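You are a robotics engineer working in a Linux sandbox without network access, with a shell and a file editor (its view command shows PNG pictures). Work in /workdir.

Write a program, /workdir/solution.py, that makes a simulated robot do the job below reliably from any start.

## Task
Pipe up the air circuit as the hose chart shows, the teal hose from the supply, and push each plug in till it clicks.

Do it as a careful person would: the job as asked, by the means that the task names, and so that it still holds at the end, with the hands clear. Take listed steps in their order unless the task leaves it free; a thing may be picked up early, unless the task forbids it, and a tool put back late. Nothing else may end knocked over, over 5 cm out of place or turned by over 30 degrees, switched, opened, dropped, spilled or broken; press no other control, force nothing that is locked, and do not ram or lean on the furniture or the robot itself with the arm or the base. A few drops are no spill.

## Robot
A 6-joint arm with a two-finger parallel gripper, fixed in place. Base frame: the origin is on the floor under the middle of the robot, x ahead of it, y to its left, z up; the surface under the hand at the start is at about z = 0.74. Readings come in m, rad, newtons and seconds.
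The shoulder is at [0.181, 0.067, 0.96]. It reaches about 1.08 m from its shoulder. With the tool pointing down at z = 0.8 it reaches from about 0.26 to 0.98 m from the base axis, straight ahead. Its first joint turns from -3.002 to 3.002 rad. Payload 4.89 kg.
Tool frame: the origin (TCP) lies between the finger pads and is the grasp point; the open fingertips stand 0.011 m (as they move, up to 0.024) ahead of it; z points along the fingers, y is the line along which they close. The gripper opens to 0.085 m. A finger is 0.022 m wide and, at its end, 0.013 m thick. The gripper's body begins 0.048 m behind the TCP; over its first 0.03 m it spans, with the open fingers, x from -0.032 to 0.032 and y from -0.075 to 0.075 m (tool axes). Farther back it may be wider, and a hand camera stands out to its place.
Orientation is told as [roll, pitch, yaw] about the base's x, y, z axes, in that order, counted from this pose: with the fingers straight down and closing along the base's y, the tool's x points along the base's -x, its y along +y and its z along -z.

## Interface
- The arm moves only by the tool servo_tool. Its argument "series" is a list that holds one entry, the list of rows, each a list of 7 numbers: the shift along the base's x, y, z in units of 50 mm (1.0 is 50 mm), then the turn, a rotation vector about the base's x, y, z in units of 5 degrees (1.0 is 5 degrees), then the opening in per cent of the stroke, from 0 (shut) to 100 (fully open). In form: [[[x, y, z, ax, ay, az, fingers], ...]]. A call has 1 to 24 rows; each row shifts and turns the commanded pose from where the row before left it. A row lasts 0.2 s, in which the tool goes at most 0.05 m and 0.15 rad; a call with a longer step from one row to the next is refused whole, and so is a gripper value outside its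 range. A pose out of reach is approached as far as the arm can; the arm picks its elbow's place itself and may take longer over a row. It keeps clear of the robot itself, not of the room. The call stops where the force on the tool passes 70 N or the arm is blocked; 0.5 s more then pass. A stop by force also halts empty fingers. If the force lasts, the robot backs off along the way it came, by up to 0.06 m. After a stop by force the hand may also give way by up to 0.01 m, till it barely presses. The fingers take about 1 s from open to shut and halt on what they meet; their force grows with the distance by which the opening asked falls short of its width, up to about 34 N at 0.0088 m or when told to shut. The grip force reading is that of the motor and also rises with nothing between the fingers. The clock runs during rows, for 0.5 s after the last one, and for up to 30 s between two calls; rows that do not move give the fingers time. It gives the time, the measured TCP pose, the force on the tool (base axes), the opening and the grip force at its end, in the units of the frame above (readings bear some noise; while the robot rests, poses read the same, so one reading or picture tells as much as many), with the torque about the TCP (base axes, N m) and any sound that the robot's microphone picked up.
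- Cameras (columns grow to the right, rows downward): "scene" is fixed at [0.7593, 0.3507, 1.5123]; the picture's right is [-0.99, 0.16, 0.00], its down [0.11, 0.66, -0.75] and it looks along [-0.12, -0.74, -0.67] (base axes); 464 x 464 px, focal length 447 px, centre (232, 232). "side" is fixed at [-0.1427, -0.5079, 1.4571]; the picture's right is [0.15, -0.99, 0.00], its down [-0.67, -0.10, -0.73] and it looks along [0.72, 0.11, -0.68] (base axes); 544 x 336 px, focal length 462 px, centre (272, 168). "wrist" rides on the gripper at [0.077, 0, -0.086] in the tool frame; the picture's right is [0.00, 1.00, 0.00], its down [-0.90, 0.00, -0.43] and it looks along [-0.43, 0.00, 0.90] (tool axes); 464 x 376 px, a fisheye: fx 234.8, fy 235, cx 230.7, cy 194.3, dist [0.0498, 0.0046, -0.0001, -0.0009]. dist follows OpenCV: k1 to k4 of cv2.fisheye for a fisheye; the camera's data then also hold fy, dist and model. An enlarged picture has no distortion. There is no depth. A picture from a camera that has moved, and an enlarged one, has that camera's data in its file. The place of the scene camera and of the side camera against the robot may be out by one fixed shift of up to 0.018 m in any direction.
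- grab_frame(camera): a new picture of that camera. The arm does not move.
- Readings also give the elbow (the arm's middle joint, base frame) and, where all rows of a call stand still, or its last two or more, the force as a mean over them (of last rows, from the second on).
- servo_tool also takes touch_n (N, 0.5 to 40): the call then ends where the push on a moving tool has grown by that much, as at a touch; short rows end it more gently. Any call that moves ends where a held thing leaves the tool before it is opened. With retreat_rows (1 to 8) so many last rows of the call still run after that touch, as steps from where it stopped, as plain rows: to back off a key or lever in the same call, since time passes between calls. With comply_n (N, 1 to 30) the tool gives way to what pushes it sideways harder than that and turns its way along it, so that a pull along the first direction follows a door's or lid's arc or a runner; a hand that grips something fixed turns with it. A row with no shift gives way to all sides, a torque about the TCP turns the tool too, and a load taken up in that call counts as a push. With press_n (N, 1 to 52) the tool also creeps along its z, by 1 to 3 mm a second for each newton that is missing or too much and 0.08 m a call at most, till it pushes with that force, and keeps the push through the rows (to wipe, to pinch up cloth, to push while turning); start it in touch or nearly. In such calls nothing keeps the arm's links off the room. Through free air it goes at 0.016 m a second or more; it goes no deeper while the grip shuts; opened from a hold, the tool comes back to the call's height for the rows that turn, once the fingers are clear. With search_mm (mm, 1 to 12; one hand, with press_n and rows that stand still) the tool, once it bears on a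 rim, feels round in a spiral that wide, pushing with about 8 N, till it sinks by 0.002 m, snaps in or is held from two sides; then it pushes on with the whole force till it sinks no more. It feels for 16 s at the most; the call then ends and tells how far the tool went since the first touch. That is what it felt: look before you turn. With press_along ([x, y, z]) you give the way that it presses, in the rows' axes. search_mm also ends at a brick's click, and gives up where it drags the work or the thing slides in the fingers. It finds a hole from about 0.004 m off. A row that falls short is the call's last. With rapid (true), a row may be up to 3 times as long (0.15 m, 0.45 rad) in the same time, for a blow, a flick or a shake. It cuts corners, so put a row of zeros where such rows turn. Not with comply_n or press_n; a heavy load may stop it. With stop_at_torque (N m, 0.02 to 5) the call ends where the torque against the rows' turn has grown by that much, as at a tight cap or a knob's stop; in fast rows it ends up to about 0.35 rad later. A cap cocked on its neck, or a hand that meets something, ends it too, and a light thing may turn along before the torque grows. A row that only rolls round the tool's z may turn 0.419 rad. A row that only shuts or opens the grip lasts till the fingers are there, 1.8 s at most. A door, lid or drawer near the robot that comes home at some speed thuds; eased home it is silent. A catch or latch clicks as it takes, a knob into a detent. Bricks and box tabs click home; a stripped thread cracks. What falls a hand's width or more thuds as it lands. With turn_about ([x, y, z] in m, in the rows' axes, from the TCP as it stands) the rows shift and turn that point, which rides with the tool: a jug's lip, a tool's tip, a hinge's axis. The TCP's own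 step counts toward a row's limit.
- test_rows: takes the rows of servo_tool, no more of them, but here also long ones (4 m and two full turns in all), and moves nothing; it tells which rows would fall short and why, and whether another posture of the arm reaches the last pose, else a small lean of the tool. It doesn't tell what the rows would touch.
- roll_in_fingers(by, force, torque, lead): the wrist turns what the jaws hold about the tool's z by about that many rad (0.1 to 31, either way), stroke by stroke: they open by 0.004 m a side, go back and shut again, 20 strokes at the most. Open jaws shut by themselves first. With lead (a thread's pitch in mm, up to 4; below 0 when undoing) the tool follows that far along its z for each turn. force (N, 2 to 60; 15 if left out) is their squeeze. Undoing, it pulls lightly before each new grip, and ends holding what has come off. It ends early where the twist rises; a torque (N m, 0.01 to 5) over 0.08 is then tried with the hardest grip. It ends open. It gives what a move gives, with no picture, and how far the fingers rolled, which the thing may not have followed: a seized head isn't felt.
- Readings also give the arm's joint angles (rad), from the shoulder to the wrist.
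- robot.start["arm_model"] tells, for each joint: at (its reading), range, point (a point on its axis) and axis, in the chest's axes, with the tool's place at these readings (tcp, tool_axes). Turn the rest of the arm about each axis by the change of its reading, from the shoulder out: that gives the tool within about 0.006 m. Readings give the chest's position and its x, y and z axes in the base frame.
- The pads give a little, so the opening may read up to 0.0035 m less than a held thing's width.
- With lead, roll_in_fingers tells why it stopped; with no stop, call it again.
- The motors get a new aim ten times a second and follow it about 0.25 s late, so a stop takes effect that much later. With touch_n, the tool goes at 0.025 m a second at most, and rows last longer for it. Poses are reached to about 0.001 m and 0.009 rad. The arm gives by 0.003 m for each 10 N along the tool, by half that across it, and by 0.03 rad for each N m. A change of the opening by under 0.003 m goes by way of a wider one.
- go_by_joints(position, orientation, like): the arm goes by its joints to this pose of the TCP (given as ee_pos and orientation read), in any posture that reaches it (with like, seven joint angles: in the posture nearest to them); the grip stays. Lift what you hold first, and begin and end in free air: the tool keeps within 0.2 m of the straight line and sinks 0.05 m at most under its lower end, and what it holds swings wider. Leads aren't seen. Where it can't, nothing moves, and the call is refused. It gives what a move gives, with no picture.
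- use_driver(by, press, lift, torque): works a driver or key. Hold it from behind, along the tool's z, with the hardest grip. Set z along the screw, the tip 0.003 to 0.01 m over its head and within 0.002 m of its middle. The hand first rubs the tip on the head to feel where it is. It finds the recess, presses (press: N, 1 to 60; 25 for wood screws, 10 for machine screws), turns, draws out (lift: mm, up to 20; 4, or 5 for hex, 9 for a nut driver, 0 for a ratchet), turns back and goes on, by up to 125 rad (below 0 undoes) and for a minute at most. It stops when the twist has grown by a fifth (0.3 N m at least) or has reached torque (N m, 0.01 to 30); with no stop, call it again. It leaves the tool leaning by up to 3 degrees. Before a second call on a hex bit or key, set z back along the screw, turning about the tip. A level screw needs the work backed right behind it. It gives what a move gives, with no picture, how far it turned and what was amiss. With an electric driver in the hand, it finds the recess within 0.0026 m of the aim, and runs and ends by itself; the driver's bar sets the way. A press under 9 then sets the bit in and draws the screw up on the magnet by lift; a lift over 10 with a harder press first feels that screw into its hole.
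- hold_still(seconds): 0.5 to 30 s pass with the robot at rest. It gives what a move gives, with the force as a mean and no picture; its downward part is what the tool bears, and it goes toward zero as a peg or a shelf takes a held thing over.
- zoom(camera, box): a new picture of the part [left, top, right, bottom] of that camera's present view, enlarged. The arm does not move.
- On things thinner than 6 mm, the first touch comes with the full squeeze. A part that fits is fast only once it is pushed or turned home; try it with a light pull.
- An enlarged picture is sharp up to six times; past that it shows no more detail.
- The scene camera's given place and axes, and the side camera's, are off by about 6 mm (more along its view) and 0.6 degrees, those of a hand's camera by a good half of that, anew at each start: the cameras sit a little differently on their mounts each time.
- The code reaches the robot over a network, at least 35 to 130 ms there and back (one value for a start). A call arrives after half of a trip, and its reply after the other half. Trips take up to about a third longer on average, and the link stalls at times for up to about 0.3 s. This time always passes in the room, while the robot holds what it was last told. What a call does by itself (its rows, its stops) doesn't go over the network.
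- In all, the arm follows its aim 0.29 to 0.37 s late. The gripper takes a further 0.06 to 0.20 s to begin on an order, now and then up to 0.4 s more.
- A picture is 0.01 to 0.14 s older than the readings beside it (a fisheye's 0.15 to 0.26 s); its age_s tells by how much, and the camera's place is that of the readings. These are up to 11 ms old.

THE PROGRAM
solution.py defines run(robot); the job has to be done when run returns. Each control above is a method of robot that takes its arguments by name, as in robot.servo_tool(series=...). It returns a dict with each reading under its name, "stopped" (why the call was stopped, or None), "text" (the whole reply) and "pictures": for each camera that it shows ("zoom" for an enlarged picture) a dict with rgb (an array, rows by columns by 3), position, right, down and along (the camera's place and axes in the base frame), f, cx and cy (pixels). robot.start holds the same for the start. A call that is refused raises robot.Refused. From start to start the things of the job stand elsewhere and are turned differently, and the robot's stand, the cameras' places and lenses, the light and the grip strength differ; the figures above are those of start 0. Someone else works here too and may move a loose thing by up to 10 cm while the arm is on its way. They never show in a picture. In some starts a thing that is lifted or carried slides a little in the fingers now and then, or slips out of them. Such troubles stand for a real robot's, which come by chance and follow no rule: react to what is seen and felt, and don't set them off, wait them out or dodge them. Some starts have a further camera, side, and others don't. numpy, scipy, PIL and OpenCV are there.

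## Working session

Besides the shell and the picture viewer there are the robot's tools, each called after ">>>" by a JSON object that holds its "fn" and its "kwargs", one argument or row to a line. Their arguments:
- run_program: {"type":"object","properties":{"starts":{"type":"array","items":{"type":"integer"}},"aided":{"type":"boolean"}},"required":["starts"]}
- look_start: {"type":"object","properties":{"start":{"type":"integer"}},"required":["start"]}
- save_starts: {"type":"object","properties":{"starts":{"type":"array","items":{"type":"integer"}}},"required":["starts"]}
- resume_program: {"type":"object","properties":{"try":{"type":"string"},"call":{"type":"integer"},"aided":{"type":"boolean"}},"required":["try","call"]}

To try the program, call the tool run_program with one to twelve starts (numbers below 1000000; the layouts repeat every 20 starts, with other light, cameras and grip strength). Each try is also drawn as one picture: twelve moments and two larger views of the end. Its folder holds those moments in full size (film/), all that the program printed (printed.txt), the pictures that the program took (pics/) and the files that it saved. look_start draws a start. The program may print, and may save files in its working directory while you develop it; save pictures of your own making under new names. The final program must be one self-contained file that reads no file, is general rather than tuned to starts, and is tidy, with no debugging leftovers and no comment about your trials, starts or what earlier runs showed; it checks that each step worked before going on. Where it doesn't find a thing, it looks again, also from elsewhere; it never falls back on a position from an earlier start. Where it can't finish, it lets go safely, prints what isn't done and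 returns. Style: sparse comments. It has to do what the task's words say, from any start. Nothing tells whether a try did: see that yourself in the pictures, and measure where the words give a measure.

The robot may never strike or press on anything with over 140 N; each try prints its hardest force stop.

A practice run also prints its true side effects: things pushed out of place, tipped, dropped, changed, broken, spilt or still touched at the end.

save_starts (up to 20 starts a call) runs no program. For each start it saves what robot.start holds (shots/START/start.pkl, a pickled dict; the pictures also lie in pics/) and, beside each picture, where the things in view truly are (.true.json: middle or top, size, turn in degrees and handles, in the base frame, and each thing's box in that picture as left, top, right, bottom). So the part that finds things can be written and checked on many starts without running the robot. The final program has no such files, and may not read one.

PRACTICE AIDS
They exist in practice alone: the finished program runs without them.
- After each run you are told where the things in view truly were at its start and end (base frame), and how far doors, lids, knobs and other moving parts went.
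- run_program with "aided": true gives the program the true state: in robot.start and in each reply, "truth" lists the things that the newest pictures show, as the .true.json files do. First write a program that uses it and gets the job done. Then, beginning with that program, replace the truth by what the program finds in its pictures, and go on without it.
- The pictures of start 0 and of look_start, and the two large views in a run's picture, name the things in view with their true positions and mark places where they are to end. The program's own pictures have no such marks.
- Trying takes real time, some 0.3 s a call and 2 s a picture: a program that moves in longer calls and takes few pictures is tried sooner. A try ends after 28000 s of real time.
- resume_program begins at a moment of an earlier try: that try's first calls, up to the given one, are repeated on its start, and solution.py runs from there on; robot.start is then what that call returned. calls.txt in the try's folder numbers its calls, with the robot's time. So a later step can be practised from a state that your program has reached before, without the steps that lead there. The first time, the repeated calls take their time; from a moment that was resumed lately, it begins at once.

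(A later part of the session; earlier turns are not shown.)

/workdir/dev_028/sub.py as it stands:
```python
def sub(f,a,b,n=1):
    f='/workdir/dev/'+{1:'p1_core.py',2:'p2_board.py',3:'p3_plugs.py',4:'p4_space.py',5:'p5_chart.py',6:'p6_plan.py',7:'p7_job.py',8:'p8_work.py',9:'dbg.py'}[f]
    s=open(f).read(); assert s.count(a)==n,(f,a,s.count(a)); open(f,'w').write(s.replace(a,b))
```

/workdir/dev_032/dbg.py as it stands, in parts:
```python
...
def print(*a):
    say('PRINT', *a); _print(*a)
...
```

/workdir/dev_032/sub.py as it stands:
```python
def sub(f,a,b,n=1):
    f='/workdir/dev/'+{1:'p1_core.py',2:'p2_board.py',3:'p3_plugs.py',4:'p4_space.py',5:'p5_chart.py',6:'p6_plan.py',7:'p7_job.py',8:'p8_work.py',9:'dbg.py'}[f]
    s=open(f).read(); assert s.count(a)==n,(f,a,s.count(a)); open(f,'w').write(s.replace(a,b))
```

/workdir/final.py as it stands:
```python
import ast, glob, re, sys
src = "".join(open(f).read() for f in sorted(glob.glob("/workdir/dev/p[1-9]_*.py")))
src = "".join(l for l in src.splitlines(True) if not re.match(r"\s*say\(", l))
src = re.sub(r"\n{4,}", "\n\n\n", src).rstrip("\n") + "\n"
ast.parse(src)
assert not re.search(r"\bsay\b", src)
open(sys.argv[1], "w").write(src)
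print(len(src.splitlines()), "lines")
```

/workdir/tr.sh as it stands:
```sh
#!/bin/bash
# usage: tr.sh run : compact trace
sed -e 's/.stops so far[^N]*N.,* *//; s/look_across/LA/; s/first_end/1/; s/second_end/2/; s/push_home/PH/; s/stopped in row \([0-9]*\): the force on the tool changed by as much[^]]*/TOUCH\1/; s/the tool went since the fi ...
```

```bash
cd /workdir && cat dev/p3_plugs.py
```

```text
# ---------------------------------------------------------------- plugs and hoses in pictures

PLUG_RADIUS, BODY, TIP, TAIL = 0.0075, 0.013, 0.026, 0.019
HOSE_RADIUS, HOSE_LENGTH, HOSE_STEP = 0.003, 0.288, 0.005
LIGHT, DARK, WARM, YELLOW, TEAL, COOL = range(6)
HOSE_CHANNELS = {"yellow": (YELLOW, WARM), "teal": (TEAL, COOL)}


class Plug:
    """Middle of the black body, direction of the tip, and the hose as far as it is known."""

    def __init__(self, centre, way, colour=None, score=0.0, hose=None):
        self.centre, self.way, self.colour, self.score = centre, way, colour, score
        self.tip, self.tail = centre + TIP * way, centre - TAIL * way
        self.hose = self.tail - np.outer(np.arange(0, 0.03, HOSE_STEP), way) if hose is None else hose
        self.mate, self.views = None, []

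    def side(self):
        """The direction across the plug that its hose curls to."""
        return frame(self.way, self.hose[len(self.hose) * 3 // 4] - self.tail + 1e-6)[:, 0]

    def bend(self, wrist):
        """Angle from the wrist to that side, anticlockwise once the plug points down."""
        return np.arctan2(np.cross(self.side(), wrist) @ self.way, self.side() @ frame(self.way, wrist)[:, 0])

    def turned(self, angle, origin=0):
        R = turn(UP * angle)
        return Plug(origin + R @ self.centre, R @ self.way, self.colour, hose=origin + self.hose @ R.T)

    def drawn_to(self, centre, way=None):
        """The plug at another place, its hose following less and less toward the other end."""
        plug = Plug(centre, self.way if way is None else way, self.colour)
        plug.hose = self.hose + np.outer(np.linspace(1, 0, len(self.hose)), plug.tail - self.tail)
        return plug


def ramp(x, low, high):
    return np.clip((x - low) / (high - low), 0, 1)


def colour_maps(view, grey):
    """Channels of a picture, with the table's grey as the white point."""
    c = view.rgb.astype(np.float32) / np.float32(grey)
    r, g, b, top = c[..., 0], c[..., 1], c[..., 2], c.max(-1)
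    warm = (np.minimum(r, 1.3 * g) - b) / (top + 0.15)
    cool = (np.minimum(g, b) - r) / (top + 0.1) * ramp(g / (b + 0.02), 0.6, 0.72)
    yellow, teal = ramp(warm, 0.18, 0.42), ramp(cool, 0.12, 0.32)
    yellow = np.maximum(yellow, cv2.dilate(yellow, np.ones((5, 5))) * ramp(top, 1.15, 1.4) * ramp(warm, 0.0, 0.08))
    dark = ramp(top, 0.62, 0.42) * (1 - np.maximum(yellow, teal))
    return np.dstack([np.log(c.mean(-1) + 0.25), dark, np.maximum(warm, 0), yellow, teal, np.maximum(cool, 0)])


def plug_probes(colour, gap):
    """Weighted sample points on a plug: along, across, toward the camera as seen from behind
    and from ahead, channel, weight. Edges are pairs of points that far (mm) to either side."""
    hue, tint = HOSE_CHANNELS[colour]
    areas, edges = [], []

    def edge(s, a, behind, ahead, ds, da, channel, weight):
        for k in (1, -1):
            edges.append((s + k * gap * ds, a + k * gap * da, behind, ahead, channel, k * weight))
    for side in (1, -1):
        for s in (-10, -5, 0, 5, 10):
            areas.append((s, 4.5 * side, 6, 6, DARK, 0.025))
            edge(s, 7.45 * side, 0, 0, 0, side, LIGHT, 0.04)
        for s in (-15, -17.5):
            areas.append((s, 3 * side, 5, 5, YELLOW, 0.06))
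            edge(s, 5.9 * side, 0, 0, 0, side, WARM, -0.05)
        for s in (-22, -25, -28):
            areas += [(s, side, 3, 3, hue, 0.04), (s, 7 * side, 0, 0, hue, -0.03)]
            edge(s, 3 * side, 0, 0, 0, side, tint, -0.05)
        for s in (16, 20):
            areas.append((s, side, 3, 3, DARK, -0.03))
        areas.append((0, 4 * side, 6, 6, YELLOW, -0.05))
        edge(12.9, 1.5 * side, 6.6, 3.2, 1, 0, LIGHT, 0.05)
        edge(12.8, 5.2 * side, 4.6, -4.6, 1, 0, LIGHT, 0.04)
        for a in (1, 3.5):
            edge(-13, a * side, 5.5 - a / 3, 6.8 - a / 4, -1, 0, WARM, 0.07)
    return np.array(areas), np.array(edges)


def probe_values(view, centres, ways, probes):
    sight = unit(view.at - centres)
    across = unit(np.cross(ways, sight))
    toward = np.cross(across, ways)
    lift = np.where(1000 * np.sum((view.at - centres) * ways, 1)[:, None] < probes[:, 0], probes[:, 2], probes[:, 3])
    offsets = probes[:, :1] * ways[:, None] + probes[:, 1:2] * across[:, None] + lift[..., None] * toward[:, None]
    return sample(view.maps, view.project(centres[:, None] + 0.001 * offsets), probes[:, 4].astype(int)) * probes[:, 5]


def match_plug(views, centres, ways, colour, gap):
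    """How well each view shows a plug at each of these poses."""
    probes = np.vstack(plug_probes(colour, gap))
    return np.array([probe_values(v, centres, ways, probes).sum(1) for v in views])


def outline_probes():
    """Points on a plug's outline as in plug_probes, with the normal and the sign of the step in light, if known."""
    rows = [(s, 3.43, 0, 0, 0, 1, 0) for s in (15.5, 16.3, 17.1, 17.9, 18.7, 19.5, 23, 23.8)]
    rows += [(26.2, 0.7, 2, -2, 1, 0, 0), (25.4, 3.05, 0, 0, 0.6, 0.8, 0)]
    rows += [(-18.8, 4.2, -3, 3, -1, 0, 0), (-18.8, 1.2, 2.8, 5.2, -1, 0, 0)]
    rows += [(13, a, np.sqrt(6.6 ** 2 - a * a), np.sqrt(3.43 ** 2 - a * a), 1, 0, 1) for a in (0.5, 1.5, 2.5)]
    rows += [(13, a, np.sqrt(6.6 ** 2 - a * a), -np.sqrt(6.6 ** 2 - a * a), 1, 0, 1) for a in (4.3, 5.3)]
    rows += [(-13.45, a, np.sqrt(5.8 ** 2 - a * a), np.sqrt(5.4 ** 2 - a * a), -1, 0, 1) for a in (0.8, 2.2, 3.6)]
    rows += [(s, 2.98, 0, 0, 0, 1, 0) for s in (-20.3, -21.3)] + [(12.6, 7.05, 0, 0, 0.7, 0.7, 1), (-12.6, 6.85, 0, 0, -0.7, 0.7, 1)]
    rows += [(s, 7.35, 0, 0, 0, 1, 1) for s in (3, 5, 7, 9, 11)]
    return np.array([np.multiply(row, [1, side, 1, 1, 1, side, 1]) for row in rows for side in (1, -1)])


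def match_held(view, centres, ways, colour, gap):
    """How well a close view shows the outline of a plug, given in the tool frame, where the pads leave it clear."""
    rim = outline_probes()
    P = centres[:, None] + 0.001 * rim[:, :1] * ways[:, None]
    clear = (np.abs(rim[:, 1]) < 7.2) | (np.cross(P - CAMERA_AT, [PAD_HALF, 0, PAD_END] - CAMERA_AT)[..., 1] > 0)
    centres, ways = view.tool_p + centres @ view.tool_R.T, ways @ view.tool_R.T
    sides = [np.column_stack([rim[:, :2] + k * rim[:, 4:6], rim[:, 2:4], [(LIGHT, 1)] * len(rim)]) for k in (gap, -gap)]
    outer, inner = (probe_values(view, centres, ways, probes) for probes in sides)
    step = np.where(rim[:, 6], outer - inner, np.abs(outer - inner))
    areas = plug_probes(colour, gap)[0]
    return 0.03 * np.sum(clear * step / np.sqrt(np.abs(step) + 0.03), 1) + probe_values(view, centres, ways, areas).sum(1)


def agreed(values):
    """Mean over the views, the worst of them counting less: something may stand in the way there."""
    weights = np.clip(np.arange(len(values)) + 2 - len(values) / 2, 0, 1)
    return np.tensordot(weights / weights.sum(), np.sort(values, 0), 1)


def maximise(score, spread, rounds=10, count=160):
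    """Cross-entropy search round zero."""
    rng = np.random.default_rng(0)
    mean, cov = np.zeros(len(spread)), np.diag(np.square(spread))
    for _ in range(rounds):
        x = rng.multivariate_normal(mean, cov, count)
        best = x[np.argsort(-score(x))[:count // 8]]
        cov = 0.75 * (best - mean).T @ (best - mean) / len(best) + 0.25 * cov
        mean = best.mean(0)
    return mean


def refine_plug(views, plug, shift=0.002, tilt=0.15):
    """Best fit near a plug's pose. One that lies level in a single view keeps its height."""
    free = np.array([1, 1, len(views) > 1 or plug.way[2] != 0], float)
    pixel = 1000 * min(v.depth(plug.centre) / v.f for v in views)
    centre, way = plug.centre, plug.way
    for gap, scale in ((max(1.5, pixel), 1.0), (max(0.5, 0.8 * pixel), 0.3)):
        def poses(x):
            return centre + x[..., :3] * free, unit(way + x[..., 3:] * free)

        def score(x):
            return agreed(match_plug(views, *poses(x), plug.colour, gap)) - 2 * (x[:, 3:] @ way) ** 2
        centre, way = poses(maximise(score, scale * np.repeat([shift, tilt], 3)))
    return Plug(centre, way, plug.colour, agreed(match_plug(views, centre[None], way[None], plug.colour, max(1.5, pixel)))[0])


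def refine_held(view, held, sways):
    """The plug in the tool frame as a close picture shows it. Depth and tilt show little, so they change reluctantly.
    Only one that is held by its hose sways out of the pads' plane."""
    middle = held.centre * [1, 0, 1]
    slant, sight = np.arctan2(held.way[0], held.way[2]), unit(middle - CAMERA_AT)
    axes = np.array([np.cross([0, 1, 0], sight), sight, [0, 1, 0]])

    def poses(x):
        tilt = slant + x[..., 3]
        return middle + x[..., :3] @ axes, unit(np.stack([np.sin(tilt), sways * x[..., 2] / 0.024, np.cos(tilt)], -1))

    def score(x, gap):
        return match_held(view, *poses(x), held.colour, gap) - 0.2 * np.tanh(norm(x / [0.03, 0.012, 0.01, 0.3]))
    aside = np.arange(-0.006, 0.007, 0.0015) if sways else [0]
    steps = np.arange(-0.014, 0.018, 0.001), np.arange(-0.021, 0.016, 0.003), aside, np.arange(-0.6, 0.7, 0.15)
    grid = np.array(list(itertools.product(*steps)))
    rough, fits = score(grid, 0.9), []
    for _ in range(4):
        x = grid[rough.argmax()]
        rough[norm((grid - x) / [0.004, 0.008, 1, 0.35]) < 1] = -9
        for gap, spread in ((0.5, [0.0007, 0.003, 0.0005, 0.1]), (0.22, [0.0002, 0.0015, 0.0001, 0.05])):
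            x = x + maximise(lambda d: score(x + d, gap), spread, 8)
        fits.append(x)
    x = max(fits, key=lambda x: score(x[None], 0.22)[0])
    centre, way = poses(x)
    say("sideways", 1000 * centre[1])
    return Plug(centre * [1, sways, 1], way, held.colour, match_held(view, centre[None], way[None], held.colour, 0.22)[0])


def directions(count):
    k = np.arange(count) + 0.5
    z, a = 1 - 2 * k / count, 2.39996 * k
    return np.column_stack([np.sqrt(1 - z * z) * np.cos(a), np.sqrt(1 - z * z) * np.sin(a), z])


def find_plugs(views, places, ways, colours, most=6, least=0.62):
    """Plugs whose brass nut lies at one of the places, best first."""
    def seen(P, channel):
        return agreed([sample(v.maps, v.project(P), channel) * v.inside(v.project(P)) for v in views])
    nuts = places[seen(places, YELLOW) > 0.55]
    near_dark = agreed([sample(cv2.dilate(v.maps[..., DARK], np.ones((k, k))), v.project(nuts))
                        for v in views for k in [int(0.016 * v.f / v.depth(places.mean(0))) | 1]])
    nuts = nuts[near_dark > 0.6]
    nuts = nuts[::len(nuts) // 6000 + 1]
    body = seen(nuts[:, None] + 0.009 * ways, DARK) + seen(nuts[:, None] + 0.022 * ways, DARK)
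    guesses = []
    for colour in colours:
        rough = body + seen(nuts[:, None] - 0.009 * ways, HOSE_CHANNELS[colour][0])
        order = np.argsort(-rough, axis=None)[:24000 // len(views)]
        i, j = np.unravel_index(order[rough.flat[order] > 1.9], rough.shape)
        centres = nuts[i] + 0.016 * ways[j]
        scores = agreed(match_plug(views, centres, ways[j], colour, 2.0))
        guesses += [(s, c, w, colour) for s, c, w in zip(scores, centres, ways[j]) if s > least - 0.2]
    tried, plugs = [], []
    for _, centre, way, colour in sorted(guesses, key=lambda g: -g[0]):
        if len(tried) < 2 * most and all(norm(centre - c) > 0.009 for c in tried):
            tried.append(centre)
            plugs.append(refine_plug(views, Plug(centre, way, colour)))
    plugs.sort(key=lambda p: -p.score)
    return [p for k, p in enumerate(plugs) if p.score > least and all(norm(p.centre - q.centre) > 0.011 for q in plugs[:k])][:most]


def trace_hose(views, plug, ends):
    """Follows a hose from its plug. Gives the line, and (cost, line) for each of the ends that it reaches."""
    step, hue = HOSE_STEP, HOSE_CHANNELS[plug.colour][0]
    maps = [np.maximum(v.maps[..., hue], 0.6 * v.maps[..., YELLOW + TEAL - hue]) for v in views]
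    if len(views) == 1:
        bends = np.column_stack([np.linspace(-0.6, 0.6, 11), np.zeros(11)])
    else:
        bends = np.array([(0, 0)] + [r * heading(a + 3 * r)[:2] for r in (0.13, 0.29, 0.52) for a in np.arange(6) * np.pi / 3])
    paths, ahead, costs = plug.tail[None, None], -plug.way[None], np.zeros(1)
    line, reached, spread = plug.hose, {}, np.reshape([-0.002, 0, 0.002], (3, 1, 1))
    for k in range(int(1.2 * HOSE_LENGTH / step)):
        left = unit(np.cross(UP + 1e-3 * (len(views) - 1), ahead))
        ahead = unit(ahead[:, None] + bends[:, :1] * left[:, None] + bends[:, 1:] * np.cross(ahead, left)[:, None]).reshape(-1, 3)
        heads = np.repeat(paths[:, -1], len(bends), 0) + step * ahead
        on = [sample(shown, v.project(heads + spread * unit(np.cross(v.at - heads, ahead)))).mean(0) for v, shown in zip(views, maps)]
        costs = (costs[:, None] + 2 * norm(bends) ** 2).ravel() + min(len(views), 3) ** 0.5 * (1 - np.mean(on, 0))
        order = np.argsort(costs)[:800]
        cells = np.round(np.column_stack([heads[order] / 0.0015, ahead[order] / 0.15]))
        keep = order[np.sort(np.unique(cells, axis=0, return_index=True)[1])[:150]]
        paths = np.concatenate([paths[keep // len(bends)], heads[keep, None]], 1)
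        ahead, costs = ahead[keep], costs[keep]
        if costs[0] > 8 + 0.4 * k:
            break
        if costs[0] < 2 + (0.2 if len(views) == 1 else 0.33) * k and k * step < HOSE_LENGTH:
            line = paths[0]
        for end in ends if k * step > 0.85 * HOSE_LENGTH else []:
            total = costs + 10 * (1 - ahead @ end.way) + (norm(paths[:, -1] - end.tail) / 0.003) ** 2
            if total.min() < reached.get(end, (24,))[0]:
                reached[end] = total.min(), paths[total.argmin()]
    return line, reached


def clearly_seen(views, line, colour):
    """For each point of a line: whether the views leave no doubt that the hose runs there."""
    on = agreed([sample(v.maps, v.project(line), HOSE_CHANNELS[colour][0]) for v in views])
    return ndimage.uniform_filter1d(on, 5) > 0.85


def with_hoses(views, plugs):
    """Those of the plugs that have a hose on them, paired up where both ends show."""
    pairs, kept = [], []
    for plug in plugs:
        plug.views = views
        plug.hose, reached = trace_hose(views, plug, [p for p in plugs if p is not plug and p.colour == plug.colour])
        pairs += [(cost - 20 * (plug.score + end.score), line, plug, end) for end, (cost, line) in reached.items()]

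    def is_new(plug, line):
        return plug not in kept and all(np.mean(norm(line[:, None] - p.hose).min(1) < 0.004) < 0.4 for p in kept)
    for _, line, a, b in sorted(pairs, key=lambda pair: pair[0]):
        if is_new(a, line) and is_new(b, line):
            a.mate, b.mate, a.hose, b.hose = b, a, line, line[::-1]
            kept += [a, b]
    for plug in plugs:
        if plug.score > 0.9 and len(plug.hose) > 30 and is_new(plug, plug.hose):
            kept.append(plug)
    return kept
```

```bash
cd /workdir && python3 final.py solution.py && python3 dev/lint.py solution.py | grep -v "unused local"; grep -n "open(\|pickle\|truth\|say(" solution.py; grep -n "^\s*#" solution.py; diff <(cat dev/p[1-9]_*.py) solution.py | grep '^[<>]' | grep -v "say(" | head
```

```text
2013 lines
attr? 839 arm min
31:# ---------------------------------------------------------------- geometry
106:# ---------------------------------------------------------------- arm
327:# ---------------------------------------------------------------- board
445:# ---------------------------------------------------------------- plugs and hoses in pictures
719:# ---------------------------------------------------------------- free space
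887:# ---------------------------------------------------------------- chart and table
992:# ---------------------------------------------------------------- planning
1187:        # An oddly bent hose lands less surely, which matters least at the open front of the board.
1306:# ---------------------------------------------------------------- seeing
1308:# Where to look, in the board's frame.
1423:        # The back row comes first, before other hoses stand in its way, and the air supply last.
1547:        # A single picture puts a plug a little too far off.
1586:# ---------------------------------------------------------------- the job
1831:        # A mate that hangs close is kept on its side of the socket by coming in low from there.
< 
```

```bash
cd /workdir && ./tr.sh 032_start96 | grep -B10 -A4 "do not hold" | cut -c1-260; echo; ./tr.sh 032_start107 | grep -B8 -A4 "cut short" | cut -c1-260; grep -h Setback runs/03[012]_*/printed.txt | sort | uniq -c | sort -rn
```

```text
   ## take <y [-23.3 46.7 -16.2] [ 0.03 -0.19 -0.98] s1.47> <y [-22.4 47.1 -16.3] [ 0.04 -0.18 -0.98] s1.43> 1.44
   ## way in [ 0. 0. -1.]
104 t284.7 2/take/reach_in p[0.3946,-0.3704,0.814] o[-0.187,-0.831,0.281] F[0.3,-0.7,0.2] w0.0236 ['t10'] 
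105 t285.9 2/take/reach_in p[0.3952,-0.3681,0.8153] o[-0.187,-0.833,0.281] F[0.04,0.0,0.14] w0.0236  
106 t287.5 2/take/reach_in p[0.4059,-0.3687,0.8068] o[-0.173,-0.832,0.28] F[0.1,0.0,-0.1] w0.0236 ['t5'] 
107 t289.2 2/take/close_on p[0.4058,-0.3687,0.807] o[-0.173,-0.832,0.28] F[-0.1,-0.05,-0.08] w0.0149  
   ## second IN 0.022 64.95 25
108 t290.9 2 p[0.4069,-0.3684,0.8216] o[-0.173,-0.832,0.28] F[0.2,-0.1,-0.4] w0.0149  
109 t292.4 2/travel p[0.4081,-0.3696,0.8656] o[0.004,-0.699,0.152] F[0.3,0.2,-0.3] w0.0149  
110 t306.1 2 p[0.6311,-0.3442,0.8654] o[0.0,-0.697,-1.916] F[-0.4,1.3,1.6] w0.0049 ['t10'] 
   ## PRINT Setback: the fingers do not hold a plug
111 t319.8 let_go/put_back p[0.4094,-0.3298,0.9048] o[0.005,-0.702,-0.225] F[-0.2,1.1,-0.5] w0.0053 ['t5'] 
112 t322.4 let_go/put_back p[0.4092,-0.3696,0.9047] o[0.003,-0.702,0.154] F[0.1,0.2,-0.4] w0.0053 ['t5'] 
113 t324.1 let_go/back_off p[0.4091,-0.3696,0.9047] o[0.003,-0.702,0.154] F[0.02,-0.19,-0.28] w0.0238  
114 t326.8 let_go/back_off p[0.3463,-0.3812,0.9809] o[0.003,-0.702,0.154] F[0.6,0.5,-0.2] w0.0238  

   ## rated <y [-254. 41.4 -65. ] [-0.58 0.82 0. ] s1.12 m> [ 50.51 -50.21] 0.0 0.0046
   ## chose 0.0046 <y [-254. 41.4 -65. ] [-0.58 0.82 0. ] s1.12 m> <held [-2.5 21.1] t58.0 s0.00> 90.0
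71 t192.7 1/take/face/travel p[0.4712,-0.5056,0.8036] o[0.002,0.56,-0.166] F[0.06,-0.13,0.15] w0.0244  
72   picture 18 1/take
   ## take <y [-254. 41.4 -65. ] [-0.58 0.82 0. ] s1.12 m> <y [-253.9 41.5 -65. ] [-0.51 0.86 0. ] s1.39> 1.53
   ## way in [ 0.97 -0. -0.22]
73 t195.8 1/take/reach_in/travel p[0.4238,-0.4963,0.79] o[0.004,0.56,-0.248] F[-0.5,0.1,0.0] w0.0244 ['t10'] 
74 t197.4 1/take/reach_in p[0.4335,-0.4992,0.7806] o[0.002,0.562,-0.248] F[0.7,0.6,0.2] w0.0244 ['t10'] ["TOUCH3]
   ## PRINT Setback: the move was cut short (TOUCH3
75 t200.2 let_go/back_off p[0.4856,-0.5115,0.865] o[0.004,0.56,-0.246] F[-1.2,0.4,0.5] w0.0244  
   ## STEP at call 75 ['PUSH','OUT']
76 t203.4 1/loose_plugs/scan/travel p[0.5787,-0.5462,1.128] o[0.0,0.194,-0.005] F[0.5,0.5,0.4] w0.0244  
77 t205.5 1/loose_plugs/scan p[0.5788,-0.5461,1.1274] o[0.002,0.194,0.0] F[-0.07,-0.03,-0.03] w0.0850  
      5 Setback: the fingers met something on their way in
      2 Setback: the plug is not where it was seen
      2 Setback: the plug is no longer where it was
      2 Setback: the move was cut short (stopped in row 14: the held thing left the tool)
      2 Setback: the move was cut short (out of reach)
      2 Setback: the free end of the hose cannot be reached
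      1 Setback: the socket cannot be reached with this grip
      1 Setback: the move was cut short (stopped in row 8: the held thing left the tool)
      1 Setback: the move was cut short (stopped in row 5: the held thing left the tool)
      1 Setback: the move was cut short (stopped in row 3: the force on the tool changed by as much as was asked)
      1 Setback: the move was cut short (stopped in row 20: the held thing left the tool)
      1 Setback: the move was cut short (stopped in row 1: the held thing left the tool)
      1 Setback: the hose chart is not in sight
      1 Setback: the fingers missed the hose
      1 Setback: the fingers do not hold a plug
```

```bash
cd /workdir/dev && python3 - <<'EOF'
from sub import sub
sub(4, '''        self.things["supposed"] = more
        yield
        del self.things["supposed"]
''', '''        self.things["supposed"] = more
        try:
            yield
        finally:
            del self.things["supposed"]
''')
EOF
cd /workdir && python3 final.py solution.py && python3 dev/lint.py solution.py | grep -v "unused local"; cp solution.py tmp/final_033.py; awk 'length>135' solution.py | wc -l; python3 -c "import solution"
```

```text
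2015 lines
attr? 841 arm min
0
```

>>> {"fn": "run_program", "kwargs": {
  "starts": [103,104,105,106,113,217,118,119,109,110,111,116]
}}

```text
start 103: the program ran to its end; ended at 772 s after 276 calls; force stops 0; side effects: none; picture: runs/033_start103/film.png
truly, at the start (base frame, m): teal hose middle [0.719, -0.193, 0.752]; hose plug middle [0.679, -0.116, 0.748], turned 13.0 degrees; hose plug middle [0.66, -0.13, 0.749], turned 56.0 degrees; yellow hose middle [0.803, -0.08, 0.744]; hose plug middle [0.805, 0.014, 0.747], turned -163.0 degrees; hose plug middle [0.749, -0.001, 0.747], turned -163.0 degrees; yellow hose middle [0.303, -0.509, 0.744]; hose plug middle [0.323, -0.416, 0.747], turned -174.0 degrees; hose plug middle [0.263, -0.422, 0.747], turned -174.0 degrees; yellow hose middle [0.356, -0.682, 0.744]; hose plug middle [0.325, -0.592, 0.747], turned -142.0 degrees; hose plug middle [0.277, -0.629, 0.747], turned -142.0 degrees
truly, at the end (base frame, m): teal hose middle [0.605, -0.255, 0.911]; hose plug middle [0.636, -0.219, 0.822], turned 160.0 degrees; hose plug middle [0.572, -0.282, 0.822], turned -167.0 degrees; yellow hose middle [0.625, -0.307, 0.904]; hose plug middle [0.696, -0.286, 0.822], turned -152.0 degrees; hose plug middle [0.542, -0.314, 0.823], turned -52.0 degrees; yellow hose middle [0.523, -0.407, 0.908]; hose plug middle [0.523, -0.459, 0.822], turned 77.0 degrees; hose plug middle [0.509, -0.347, 0.822], turned -52.0 degrees; yellow hose middle [0.62, -0.36, 0.911]; hose plug middle [0.594, -0.388, 0.822], turned 180.0 degrees; hose plug middle [0.646, -0.335, 0.822], turned 41.0 degrees; hose chart middle [0.814, -0.481, 0.873], turned -148.0 degrees
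All hoses are plugged in as the chart shows.

start 104: the program ran to its end; ended at 619 s after 227 calls; force stops 0; side effects: none; picture: runs/033_start104/film.png
truly, at the start (base frame, m): teal hose middle [0.736, -0.158, 0.744]; hose plug middle [0.667, -0.091, 0.747], turned -116.0 degrees; hose plug middle [0.641, -0.145, 0.747], turned -116.0 degrees; yellow hose middle [0.853, -0.348, 0.744]; hose plug middle [0.828, -0.256, 0.747], turned -146.0 degrees; hose plug middle [0.778, -0.289, 0.747], turned -146.0 degrees; yellow hose middle [0.364, -0.548, 0.745]; hose plug middle [0.296, -0.479, 0.748], turned -118.0 degrees; hose plug middle [0.27, -0.535, 0.747], turned -117.0 degrees; yellow hose middle [0.405, -0.753, 0.744]; hose plug middle [0.342, -0.681, 0.747], turned -121.0 degrees; hose plug middle [0.311, -0.733, 0.747], turned -121.0 degrees
truly, at the end (base frame, m): teal hose middle [0.603, -0.324, 0.911]; hose plug middle [0.636, -0.29, 0.822], turned 140.0 degrees; hose plug middle [0.572, -0.353, 0.823], turned 177.0 degrees; yellow hose middle [0.521, -0.471, 0.91]; hose plug middle [0.509, -0.417, 0.822], turned -92.0 degrees; hose plug middle [0.524, -0.53, 0.822], turned -34.0 degrees; yellow hose middle [0.618, -0.433, 0.912]; hose plug middle [0.594, -0.459, 0.822], turned 47.0 degrees; hose plug middle [0.647, -0.407, 0.822], turned -69.0 degrees; yellow hose middle [0.624, -0.379, 0.902]; hose plug middle [0.542, -0.385, 0.822], turned 159.0 degrees; hose plug middle [0.696, -0.357, 0.822], turned 27.0 degrees; hose chart middle [0.676, -0.659, 0.873], turned -120.0 degrees
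All hoses are plugged in as the chart shows.

start 105: the program ran to its end; ended at 619 s after 226 calls; force stops 0; side effects: none; picture: runs/033_start105/film.png
truly, at the start (base frame, m): teal hose middle [0.684, -0.192, 0.744]; hose plug middle [0.652, -0.105, 0.747], turned -141.0 degrees; hose plug middle [0.602, -0.139, 0.747], turned -140.0 degrees; yellow hose middle [0.868, -0.262, 0.744]; hose plug middle [0.802, -0.193, 0.747], turned -118.0 degrees; hose plug middle [0.773, -0.246, 0.747], turned -118.0 degrees; yellow hose middle [0.307, -0.602, 0.744]; hose plug middle [0.262, -0.518, 0.747], turned -133.0 degrees; hose plug middle [0.221, -0.561, 0.747], turned -133.0 degrees; yellow hose middle [0.326, -0.726, 0.744]; hose plug middle [0.278, -0.644, 0.747], turned -131.0 degrees; hose plug middle [0.238, -0.689, 0.747], turned -131.0 degrees
truly, at the end (base frame, m): teal hose middle [0.607, -0.322, 0.91]; hose plug middle [0.573, -0.353, 0.822], turned 167.0 degrees; hose plug middle [0.636, -0.29, 0.822], turned 81.0 degrees; yellow hose middle [0.52, -0.473, 0.91]; hose plug middle [0.509, -0.417, 0.822], turned -95.0 degrees; hose plug middle [0.523, -0.53, 0.822], turned -42.0 degrees; yellow hose middle [0.624, -0.437, 0.912]; hose plug middle [0.647, -0.407, 0.822], turned -125.0 degrees; hose plug middle [0.594, -0.459, 0.822], turned 180.0 degrees; yellow hose middle [0.623, -0.377, 0.904]; hose plug middle [0.696, -0.357, 0.822], turned -153.0 degrees; hose plug middle [0.541, -0.385, 0.822], turned -72.0 degrees
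All hoses are plugged in as the chart shows.

start 106: the program ran to its end; ended at 909 s after 297 calls; force stops 0; side effects: none; picture: runs/033_start106/film.png
truly, at the start (base frame, m): teal hose middle [0.653, -0.169, 0.744]; hose plug middle [0.588, -0.143, 0.747], turned -121.0 degrees; hose plug middle [0.557, -0.195, 0.747], turned -120.0 degrees; yellow hose middle [0.879, -0.288, 0.744]; hose plug middle [0.88, -0.193, 0.747], turned -162.0 degrees; hose plug middle [0.823, -0.211, 0.747], turned -162.0 degrees; yellow hose middle [0.432, -0.435, 0.775]; hose plug middle [0.363, -0.382, 0.747], turned -100.0 degrees; hose plug middle [0.352, -0.441, 0.747], turned -101.0 degrees; yellow hose middle [0.382, -0.613, 0.744]; hose plug middle [0.343, -0.525, 0.747], turned -138.0 degrees; hose plug middle [0.299, -0.565, 0.747], turned -138.0 degrees
truly, at the end (base frame, m): teal hose middle [0.613, -0.273, 0.894]; hose plug middle [0.608, -0.317, 0.822], turned -57.0 degrees; hose plug middle [0.671, -0.255, 0.822], turned -122.0 degrees; yellow hose middle [0.556, -0.442, 0.908]; hose plug middle [0.558, -0.495, 0.822], turned 78.0 degrees; hose plug middle [0.544, -0.382, 0.822], turned -51.0 degrees; yellow hose middle [0.646, -0.327, 0.901]; hose plug middle [0.732, -0.322, 0.822], turned -171.0 degrees; hose plug middle [0.577, -0.349, 0.822], turned -91.0 degrees; yellow hose middle [0.656, -0.399, 0.911]; hose plug middle [0.629, -0.424, 0.822], turned 7.0 degrees; hose plug middle [0.682, -0.371, 0.822], turned -69.0 degrees
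Setback: the fingers met something on their way in
Setback: no free way for the hand
Setback: no free way for the hand
All hoses are plugged in as the chart shows.

start 113: the program ran to its end; ended at 670 s after 229 calls; force stops 0; side effects: none; picture: runs/033_start113/film.png
truly, at the start (base frame, m): teal hose middle [0.605, -0.055, 0.744]; hose plug middle [0.553, 0.025, 0.747], turned -131.0 degrees; hose plug middle [0.514, -0.021, 0.747], turned -131.0 degrees; yellow hose middle [0.821, -0.048, 0.744]; hose plug middle [0.746, 0.011, 0.747], turned -110.0 degrees; hose plug middle [0.726, -0.045, 0.747], turned -110.0 degrees; yellow hose middle [0.255, -0.362, 0.745]; hose plug middle [0.215, -0.276, 0.747], turned -138.0 degrees; hose plug middle [0.174, -0.314, 0.747], turned -139.0 degrees; yellow hose middle [0.342, -0.583, 0.744]; hose plug middle [0.262, -0.53, 0.747], turned -105.0 degrees; hose plug middle [0.246, -0.588, 0.747], turned -105.0 degrees
truly, at the end (base frame, m): teal hose middle [0.535, -0.181, 0.911]; hose plug middle [0.502, -0.212, 0.822], turned 139.0 degrees; hose plug middle [0.566, -0.148, 0.822], turned 63.0 degrees; yellow hose middle [0.451, -0.334, 0.907]; hose plug middle [0.452, -0.389, 0.822], turned 20.0 degrees; hose plug middle [0.439, -0.276, 0.823], turned -52.0 degrees; yellow hose middle [0.549, -0.292, 0.911]; hose plug middle [0.523, -0.318, 0.822], turned 49.0 degrees; hose plug middle [0.576, -0.265, 0.822], turned -70.0 degrees; yellow hose middle [0.551, -0.236, 0.902]; hose plug middle [0.471, -0.244, 0.822], turned 150.0 degrees; hose plug middle [0.625, -0.216, 0.822], turned 76.0 degrees
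All hoses are plugged in as the chart shows.

start 217: the program ran to its end; ended at 808 s after 262 calls; force stops 0; side effects: none; picture: runs/033_start217/film.png
truly, at the start (base frame, m): teal hose middle [0.689, -0.127, 0.744]; hose plug middle [0.621, -0.085, 0.747], turned -122.0 degrees; hose plug middle [0.589, -0.136, 0.747], turned -122.0 degrees; yellow hose middle [0.921, -0.068, 0.744]; hose plug middle [0.845, -0.01, 0.747], turned -109.0 degrees; hose plug middle [0.825, -0.067, 0.747], turned -109.0 degrees; yellow hose middle [0.448, -0.349, 0.751]; hose plug middle [0.417, -0.31, 0.747], turned -98.0 degrees; hose plug middle [0.409, -0.369, 0.747], turned -97.0 degrees; yellow hose middle [0.437, -0.722, 0.744]; hose plug middle [0.392, -0.638, 0.747], turned -134.0 degrees; hose plug middle [0.351, -0.681, 0.747], turned -134.0 degrees
truly, at the end (base frame, m): teal hose middle [0.651, -0.245, 0.903]; hose plug middle [0.643, -0.282, 0.822], turned 14.0 degrees; hose plug middle [0.707, -0.219, 0.822], turned -89.0 degrees; yellow hose middle [0.689, -0.307, 0.905]; hose plug middle [0.767, -0.286, 0.822], turned 166.0 degrees; hose plug middle [0.612, -0.314, 0.822], turned -167.0 degrees; yellow hose middle [0.581, -0.385, 0.857]; hose plug middle [0.594, -0.459, 0.822], turned 63.0 degrees; hose plug middle [0.58, -0.347, 0.822], turned -47.0 degrees; yellow hose middle [0.694, -0.363, 0.91]; hose plug middle [0.665, -0.389, 0.822], turned -168.0 degrees; hose plug middle [0.718, -0.336, 0.822], turned 83.0 degrees
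Setback: the move was cut short (out of reach)
Setback: the fingers do not hold a plug
All hoses are plugged in as the chart shows.

start 118: the program ran to its end; ended at 740 s after 252 calls; force stops 0; side effects: none; picture: runs/033_start118/film.png
truly, at the start (base frame, m): teal hose middle [0.771, -0.112, 0.744]; hose plug middle [0.692, -0.058, 0.747], turned -106.0 degrees; hose plug middle [0.675, -0.116, 0.747], turned -106.0 degrees; yellow hose middle [0.983, -0.168, 0.744]; hose plug middle [0.942, -0.082, 0.747], turned -136.0 degrees; hose plug middle [0.899, -0.124, 0.747], turned -136.0 degrees; yellow hose middle [0.38, -0.507, 0.744]; hose plug middle [0.299, -0.451, 0.747], turned -99.0 degrees; hose plug middle [0.289, -0.51, 0.747], turned -99.0 degrees; yellow hose middle [0.413, -0.74, 0.744]; hose plug middle [0.343, -0.674, 0.747], turned -115.0 degrees; hose plug middle [0.318, -0.729, 0.747], turned -115.0 degrees
truly, at the end (base frame, m): teal hose middle [0.639, -0.288, 0.911]; hose plug middle [0.672, -0.254, 0.822], turned 151.0 degrees; hose plug middle [0.608, -0.317, 0.822], turned 177.0 degrees; yellow hose middle [0.554, -0.437, 0.91]; hose plug middle [0.544, -0.382, 0.822], turned -85.0 degrees; hose plug middle [0.559, -0.495, 0.822], turned -36.0 degrees; yellow hose middle [0.658, -0.334, 0.902]; hose plug middle [0.577, -0.35, 0.822], turned 169.0 degrees; hose plug middle [0.732, -0.321, 0.822], turned 83.0 degrees; yellow hose middle [0.655, -0.392, 0.911]; hose plug middle [0.629, -0.424, 0.822], turned -70.0 degrees; hose plug middle [0.682, -0.371, 0.822], turned 34.0 degrees; hose chart middle [0.778, -0.632, 0.873], turned -151.0 degrees
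All hoses are plugged in as the chart shows.

start 119: the program ran to its end; ended at 694 s after 228 calls; force stops 0; side effects: none; picture: runs/033_start119/film.png
truly, at the start (base frame, m): teal hose middle [0.758, -0.179, 0.744]; hose plug middle [0.771, -0.084, 0.747], turned -170.0 degrees; hose plug middle [0.712, -0.095, 0.747], turned -170.0 degrees; yellow hose middle [0.934, -0.184, 0.744]; hose plug middle [0.918, -0.09, 0.747], turned -152.0 degrees; hose plug middle [0.865, -0.118, 0.747], turned -152.0 degrees; yellow hose middle [0.432, -0.516, 0.745]; hose plug middle [0.388, -0.427, 0.747], turned -121.0 degrees; hose plug middle [0.357, -0.478, 0.747], turned -121.0 degrees; yellow hose middle [0.527, -0.701, 0.744]; hose plug middle [0.453, -0.64, 0.747], turned -111.0 degrees; hose plug middle [0.432, -0.696, 0.747], turned -111.0 degrees
truly, at the end (base frame, m): teal hose middle [0.676, -0.323, 0.908]; hose plug middle [0.643, -0.353, 0.822], turned -35.0 degrees; hose plug middle [0.707, -0.29, 0.822], turned -90.0 degrees; yellow hose middle [0.591, -0.472, 0.91]; hose plug middle [0.579, -0.417, 0.822], turned -100.0 degrees; hose plug middle [0.594, -0.53, 0.822], turned -41.0 degrees; yellow hose middle [0.687, -0.361, 0.897]; hose plug middle [0.612, -0.385, 0.822], turned 179.0 degrees; hose plug middle [0.767, -0.357, 0.822], turned 83.0 degrees; yellow hose middle [0.706, -0.437, 0.902]; hose plug middle [0.665, -0.459, 0.822], turned -81.0 degrees; hose plug middle [0.718, -0.406, 0.822], turned 83.0 degrees
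All hoses are plugged in as the chart shows.

start 109: the program ran to its end; ended at 663 s after 235 calls; force stops 0; side effects: none; picture: runs/033_start109/film.png
truly, at the start (base frame, m): teal hose middle [0.808, -0.061, 0.744]; hose plug middle [0.784, 0.031, 0.747], turned -147.0 degrees; hose plug middle [0.734, -0.001, 0.747], turned -147.0 degrees; yellow hose middle [0.918, 0.006, 0.744]; hose plug middle [0.868, 0.087, 0.747], turned -130.0 degrees; hose plug middle [0.829, 0.041, 0.747], turned -130.0 degrees; yellow hose middle [0.443, -0.44, 0.744]; hose plug middle [0.401, -0.354, 0.747], turned -135.0 degrees; hose plug middle [0.358, -0.397, 0.747], turned -135.0 degrees; yellow hose middle [0.416, -0.567, 0.744]; hose plug middle [0.344, -0.504, 0.747], turned -113.0 degrees; hose plug middle [0.321, -0.559, 0.747], turned -113.0 degrees
truly, at the end (base frame, m): teal hose middle [0.711, -0.215, 0.91]; hose plug middle [0.679, -0.247, 0.822], turned 150.0 degrees; hose plug middle [0.742, -0.183, 0.822], turned 73.0 degrees; yellow hose middle [0.63, -0.362, 0.903]; hose plug middle [0.629, -0.424, 0.822], turned -83.0 degrees; hose plug middle [0.615, -0.311, 0.822], turned -176.0 degrees; yellow hose middle [0.727, -0.328, 0.912]; hose plug middle [0.753, -0.3, 0.822], turned -118.0 degrees; hose plug middle [0.7, -0.353, 0.822], turned 171.0 degrees; yellow hose middle [0.729, -0.272, 0.904]; hose plug middle [0.802, -0.251, 0.822], turned -159.0 degrees; hose plug middle [0.648, -0.279, 0.822], turned -63.0 degrees
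Setback: the move was cut short (out of reach)
All hoses are plugged in as the chart shows.

start 110: the program ran to its end; ended at 834 s after 258 calls; force stops 0; side effects: none; picture: runs/033_start110/film.png
truly, at the start (base frame, m): teal hose middle [0.697, -0.048, 0.744]; hose plug middle [0.693, 0.047, 0.747], turned -159.0 degrees; hose plug middle [0.637, 0.026, 0.747], turned -159.0 degrees; yellow hose middle [0.904, 0.001, 0.744]; hose plug middle [0.824, 0.053, 0.747], turned -105.0 degrees; hose plug middle [0.808, -0.005, 0.747], turned -105.0 degrees; yellow hose middle [0.395, -0.491, 0.748]; hose plug middle [0.341, -0.408, 0.747], turned -117.0 degrees; hose plug middle [0.313, -0.462, 0.747], turned -117.0 degrees; yellow hose middle [0.453, -0.604, 0.744]; hose plug middle [0.444, -0.504, 0.747], turned -137.0 degrees; hose plug middle [0.401, -0.545, 0.747], turned -136.0 degrees; hose chart middle [0.692, -0.54, 0.873], turned -139.0 degrees
truly, at the end (base frame, m): teal hose middle [0.606, -0.18, 0.91]; hose plug middle [0.573, -0.212, 0.822], turned 159.0 degrees; hose plug middle [0.637, -0.148, 0.822], turned 80.0 degrees; yellow hose middle [0.521, -0.336, 0.907]; hose plug middle [0.523, -0.389, 0.822], turned 76.0 degrees; hose plug middle [0.509, -0.276, 0.822], turned -57.0 degrees; yellow hose middle [0.623, -0.279, 0.91]; hose plug middle [0.594, -0.318, 0.822], turned -171.0 degrees; hose plug middle [0.647, -0.265, 0.822], turned 56.0 degrees; yellow hose middle [0.62, -0.213, 0.898]; hose plug middle [0.542, -0.244, 0.822], turned 173.0 degrees; hose plug middle [0.696, -0.215, 0.822], turned 72.0 degrees
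All hoses are plugged in as the chart shows.

start 111: the program ran to its end; ended at 783 s after 267 calls; force stops 0; side effects: none; picture: runs/033_start111/film.png
truly, at the start (base frame, m): teal hose middle [0.773, -0.001, 0.744]; hose plug middle [0.717, 0.076, 0.747], turned -125.0 degrees; hose plug middle [0.682, 0.027, 0.747], turned -125.0 degrees; yellow hose middle [0.928, -0.042, 0.744]; hose plug middle [0.922, 0.053, 0.747], turned -158.0 degrees; hose plug middle [0.866, 0.03, 0.747], turned -158.0 degrees; yellow hose middle [0.421, -0.339, 0.748]; hose plug middle [0.413, -0.247, 0.747], turned -116.0 degrees; hose plug middle [0.386, -0.301, 0.747], turned -116.0 degrees; yellow hose middle [0.428, -0.57, 0.744]; hose plug middle [0.346, -0.52, 0.747], turned -103.0 degrees; hose plug middle [0.332, -0.579, 0.747], turned -103.0 degrees
truly, at the end (base frame, m): teal hose middle [0.676, -0.184, 0.911]; hose plug middle [0.707, -0.148, 0.822], turned 150.0 degrees; hose plug middle [0.643, -0.212, 0.822], turned -168.0 degrees; yellow hose middle [0.695, -0.236, 0.904]; hose plug middle [0.767, -0.215, 0.822], turned -147.0 degrees; hose plug middle [0.612, -0.244, 0.822], turned -50.0 degrees; yellow hose middle [0.562, -0.297, 0.864]; hose plug middle [0.594, -0.388, 0.822], turned 156.0 degrees; hose plug middle [0.58, -0.277, 0.822], turned 87.0 degrees; yellow hose middle [0.691, -0.292, 0.912]; hose plug middle [0.717, -0.265, 0.822], turned -131.0 degrees; hose plug middle [0.665, -0.317, 0.822], turned 179.0 degrees
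All hoses are plugged in as the chart shows.

start 116: the program ran to its end; ended at 1276 s after 419 calls; force stops 0; side effects: none; picture: runs/033_start116/film.png
truly, at the start (base frame, m): teal hose middle [0.59, -0.209, 0.745]; hose plug middle [0.562, -0.122, 0.747], turned -151.0 degrees; hose plug middle [0.509, -0.151, 0.747], turned -151.0 degrees; yellow hose middle [0.822, -0.3, 0.744]; hose plug middle [0.821, -0.205, 0.747], turned -161.0 degrees; hose plug middle [0.765, -0.224, 0.747], turned -161.0 degrees; yellow hose middle [0.306, -0.552, 0.744]; hose plug middle [0.222, -0.502, 0.747], turned -99.0 degrees; hose plug middle [0.23, -0.526, 0.747], turned -110.0 degrees; yellow hose middle [0.329, -0.797, 0.744]; hose plug middle [0.265, -0.726, 0.747], turned -120.0 degrees; hose plug middle [0.236, -0.778, 0.747], turned -120.0 degrees; hose chart middle [0.655, -0.662, 0.873], turned -138.0 degrees
truly, at the end (base frame, m): teal hose middle [0.524, -0.323, 0.909]; hose plug middle [0.502, -0.353, 0.822], turned 19.0 degrees; hose plug middle [0.566, -0.29, 0.822], turned -78.0 degrees; yellow hose middle [0.555, -0.38, 0.901]; hose plug middle [0.471, -0.385, 0.822], turned 171.0 degrees; hose plug middle [0.626, -0.357, 0.822], turned 38.0 degrees; yellow hose middle [0.45, -0.479, 0.902]; hose plug middle [0.438, -0.418, 0.822], turned 88.0 degrees; hose plug middle [0.452, -0.53, 0.822], turned -115.0 degrees; yellow hose middle [0.549, -0.429, 0.912]; hose plug middle [0.524, -0.46, 0.822], turned -9.0 degrees; hose plug middle [0.577, -0.406, 0.822], turned 54.0 degrees
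Setback: the fingers do not hold a plug
Setback: the move was cut short (stopped in row 10: the held thing left the tool)
All hoses are plugged in as the chart shows.
```

```bash
cd /workdir && cat > tmp/chk33.py <<'EOF'
import numpy as np
E={103:[(.636,-.219,.572,-.282),(.696,-.286,.542,-.314),(.523,-.459,.509,-.347),(.594,-.388,.646,-.335)],
104:[(.636,-.29,.572,-.353),(.509,-.417,.524,-.53),(.594,-.459,.647,-.407),(.542,-.385,.696,-.357)],
105:[(.573,-.353,.636,-.29),(.509,-.417,.523,-.53),(.647,-.407,.594,-.459),(.696,-.357,.541,-.385)],
106:[(.608,-.317,.671,-.255),(.558,-.495,.544,-.382),(.732,-.322,.577,-.349),(.629,-.424,.682,-.371)],
113:[(.502,-.212,.566,-.148),(.452,-.389,.439,-.276),(.523,-.318,.576,-.265),(.471,-.244,.625,-.216)],
217:[(.643,-.282,.707,-.219),(.767,-.286,.612,-.314),(.594,-.459,.58,-.347),(.665,-.389,.718,-.336)],
118:[(.672,-.254,.608,-.317),(.544,-.382,.559,-.495),(.577,-.35,.732,-.321),(.629,-.424,.682,-.371)],
119:[(.643,-.353,.707,-.29),(.579,-.417,.594,-.53),(.612,-.385,.767,-.357),(.665,-.459,.718,-.406)],
109:[(.679,-.247,.742,-.183),(.629,-.424,.615,-.311),(.753,-.3,.7,-.353),(.802,-.251,.648,-.279)],
110:[(.573,-.212,.637,-.148),(.523,-.389,.509,-.276),(.594,-.318,.647,-.265),(.542,-.244,.696,-.215)],
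111:[(.707,-.148,.643,-.212),(.767,-.215,.612,-.244),(.594,-.388,.58,-.277),(.717,-.265,.665,-.317)],
116:[(.502,-.353,.566,-.29),(.471,-.385,.626,-.357),(.438,-.418,.452,-.53),(.524,-.46,.577,-.406)]}
for k,v in E.items():
    d=[round(1000*np.hypot(a-c,b-e)) for a,b,c,e in v]; print(k,'teal',d[0],'yellow',sorted(d[1:]))
EOF
python3 tmp/chk33.py; ls runs/033_start217 runs/033_start217/film
```

```text
103 teal 90 yellow [74, 113, 157]
104 teal 90 yellow [74, 114, 157]
105 teal 89 yellow [74, 114, 158]
106 teal 88 yellow [75, 114, 157]
113 teal 91 yellow [75, 114, 157]
217 teal 90 yellow [75, 113, 158]
118 teal 90 yellow [75, 114, 158]
119 teal 90 yellow [75, 114, 158]
109 teal 90 yellow [75, 114, 157]
110 teal 91 yellow [75, 114, 157]
111 teal 91 yellow [74, 112, 158]
116 teal 90 yellow [76, 113, 158]
runs/033_start217:
calls.txt
film
film.png
pics
printed.txt
solution.py

runs/033_start217/film:
00_0s.png
01_35s.png
02_83s.png
03_138s.png
04_187s.png
05_224s.png
06_293s.png
07_349s.png
08_436s.png
09_553s.png
10_672s.png
11_808s.png
```

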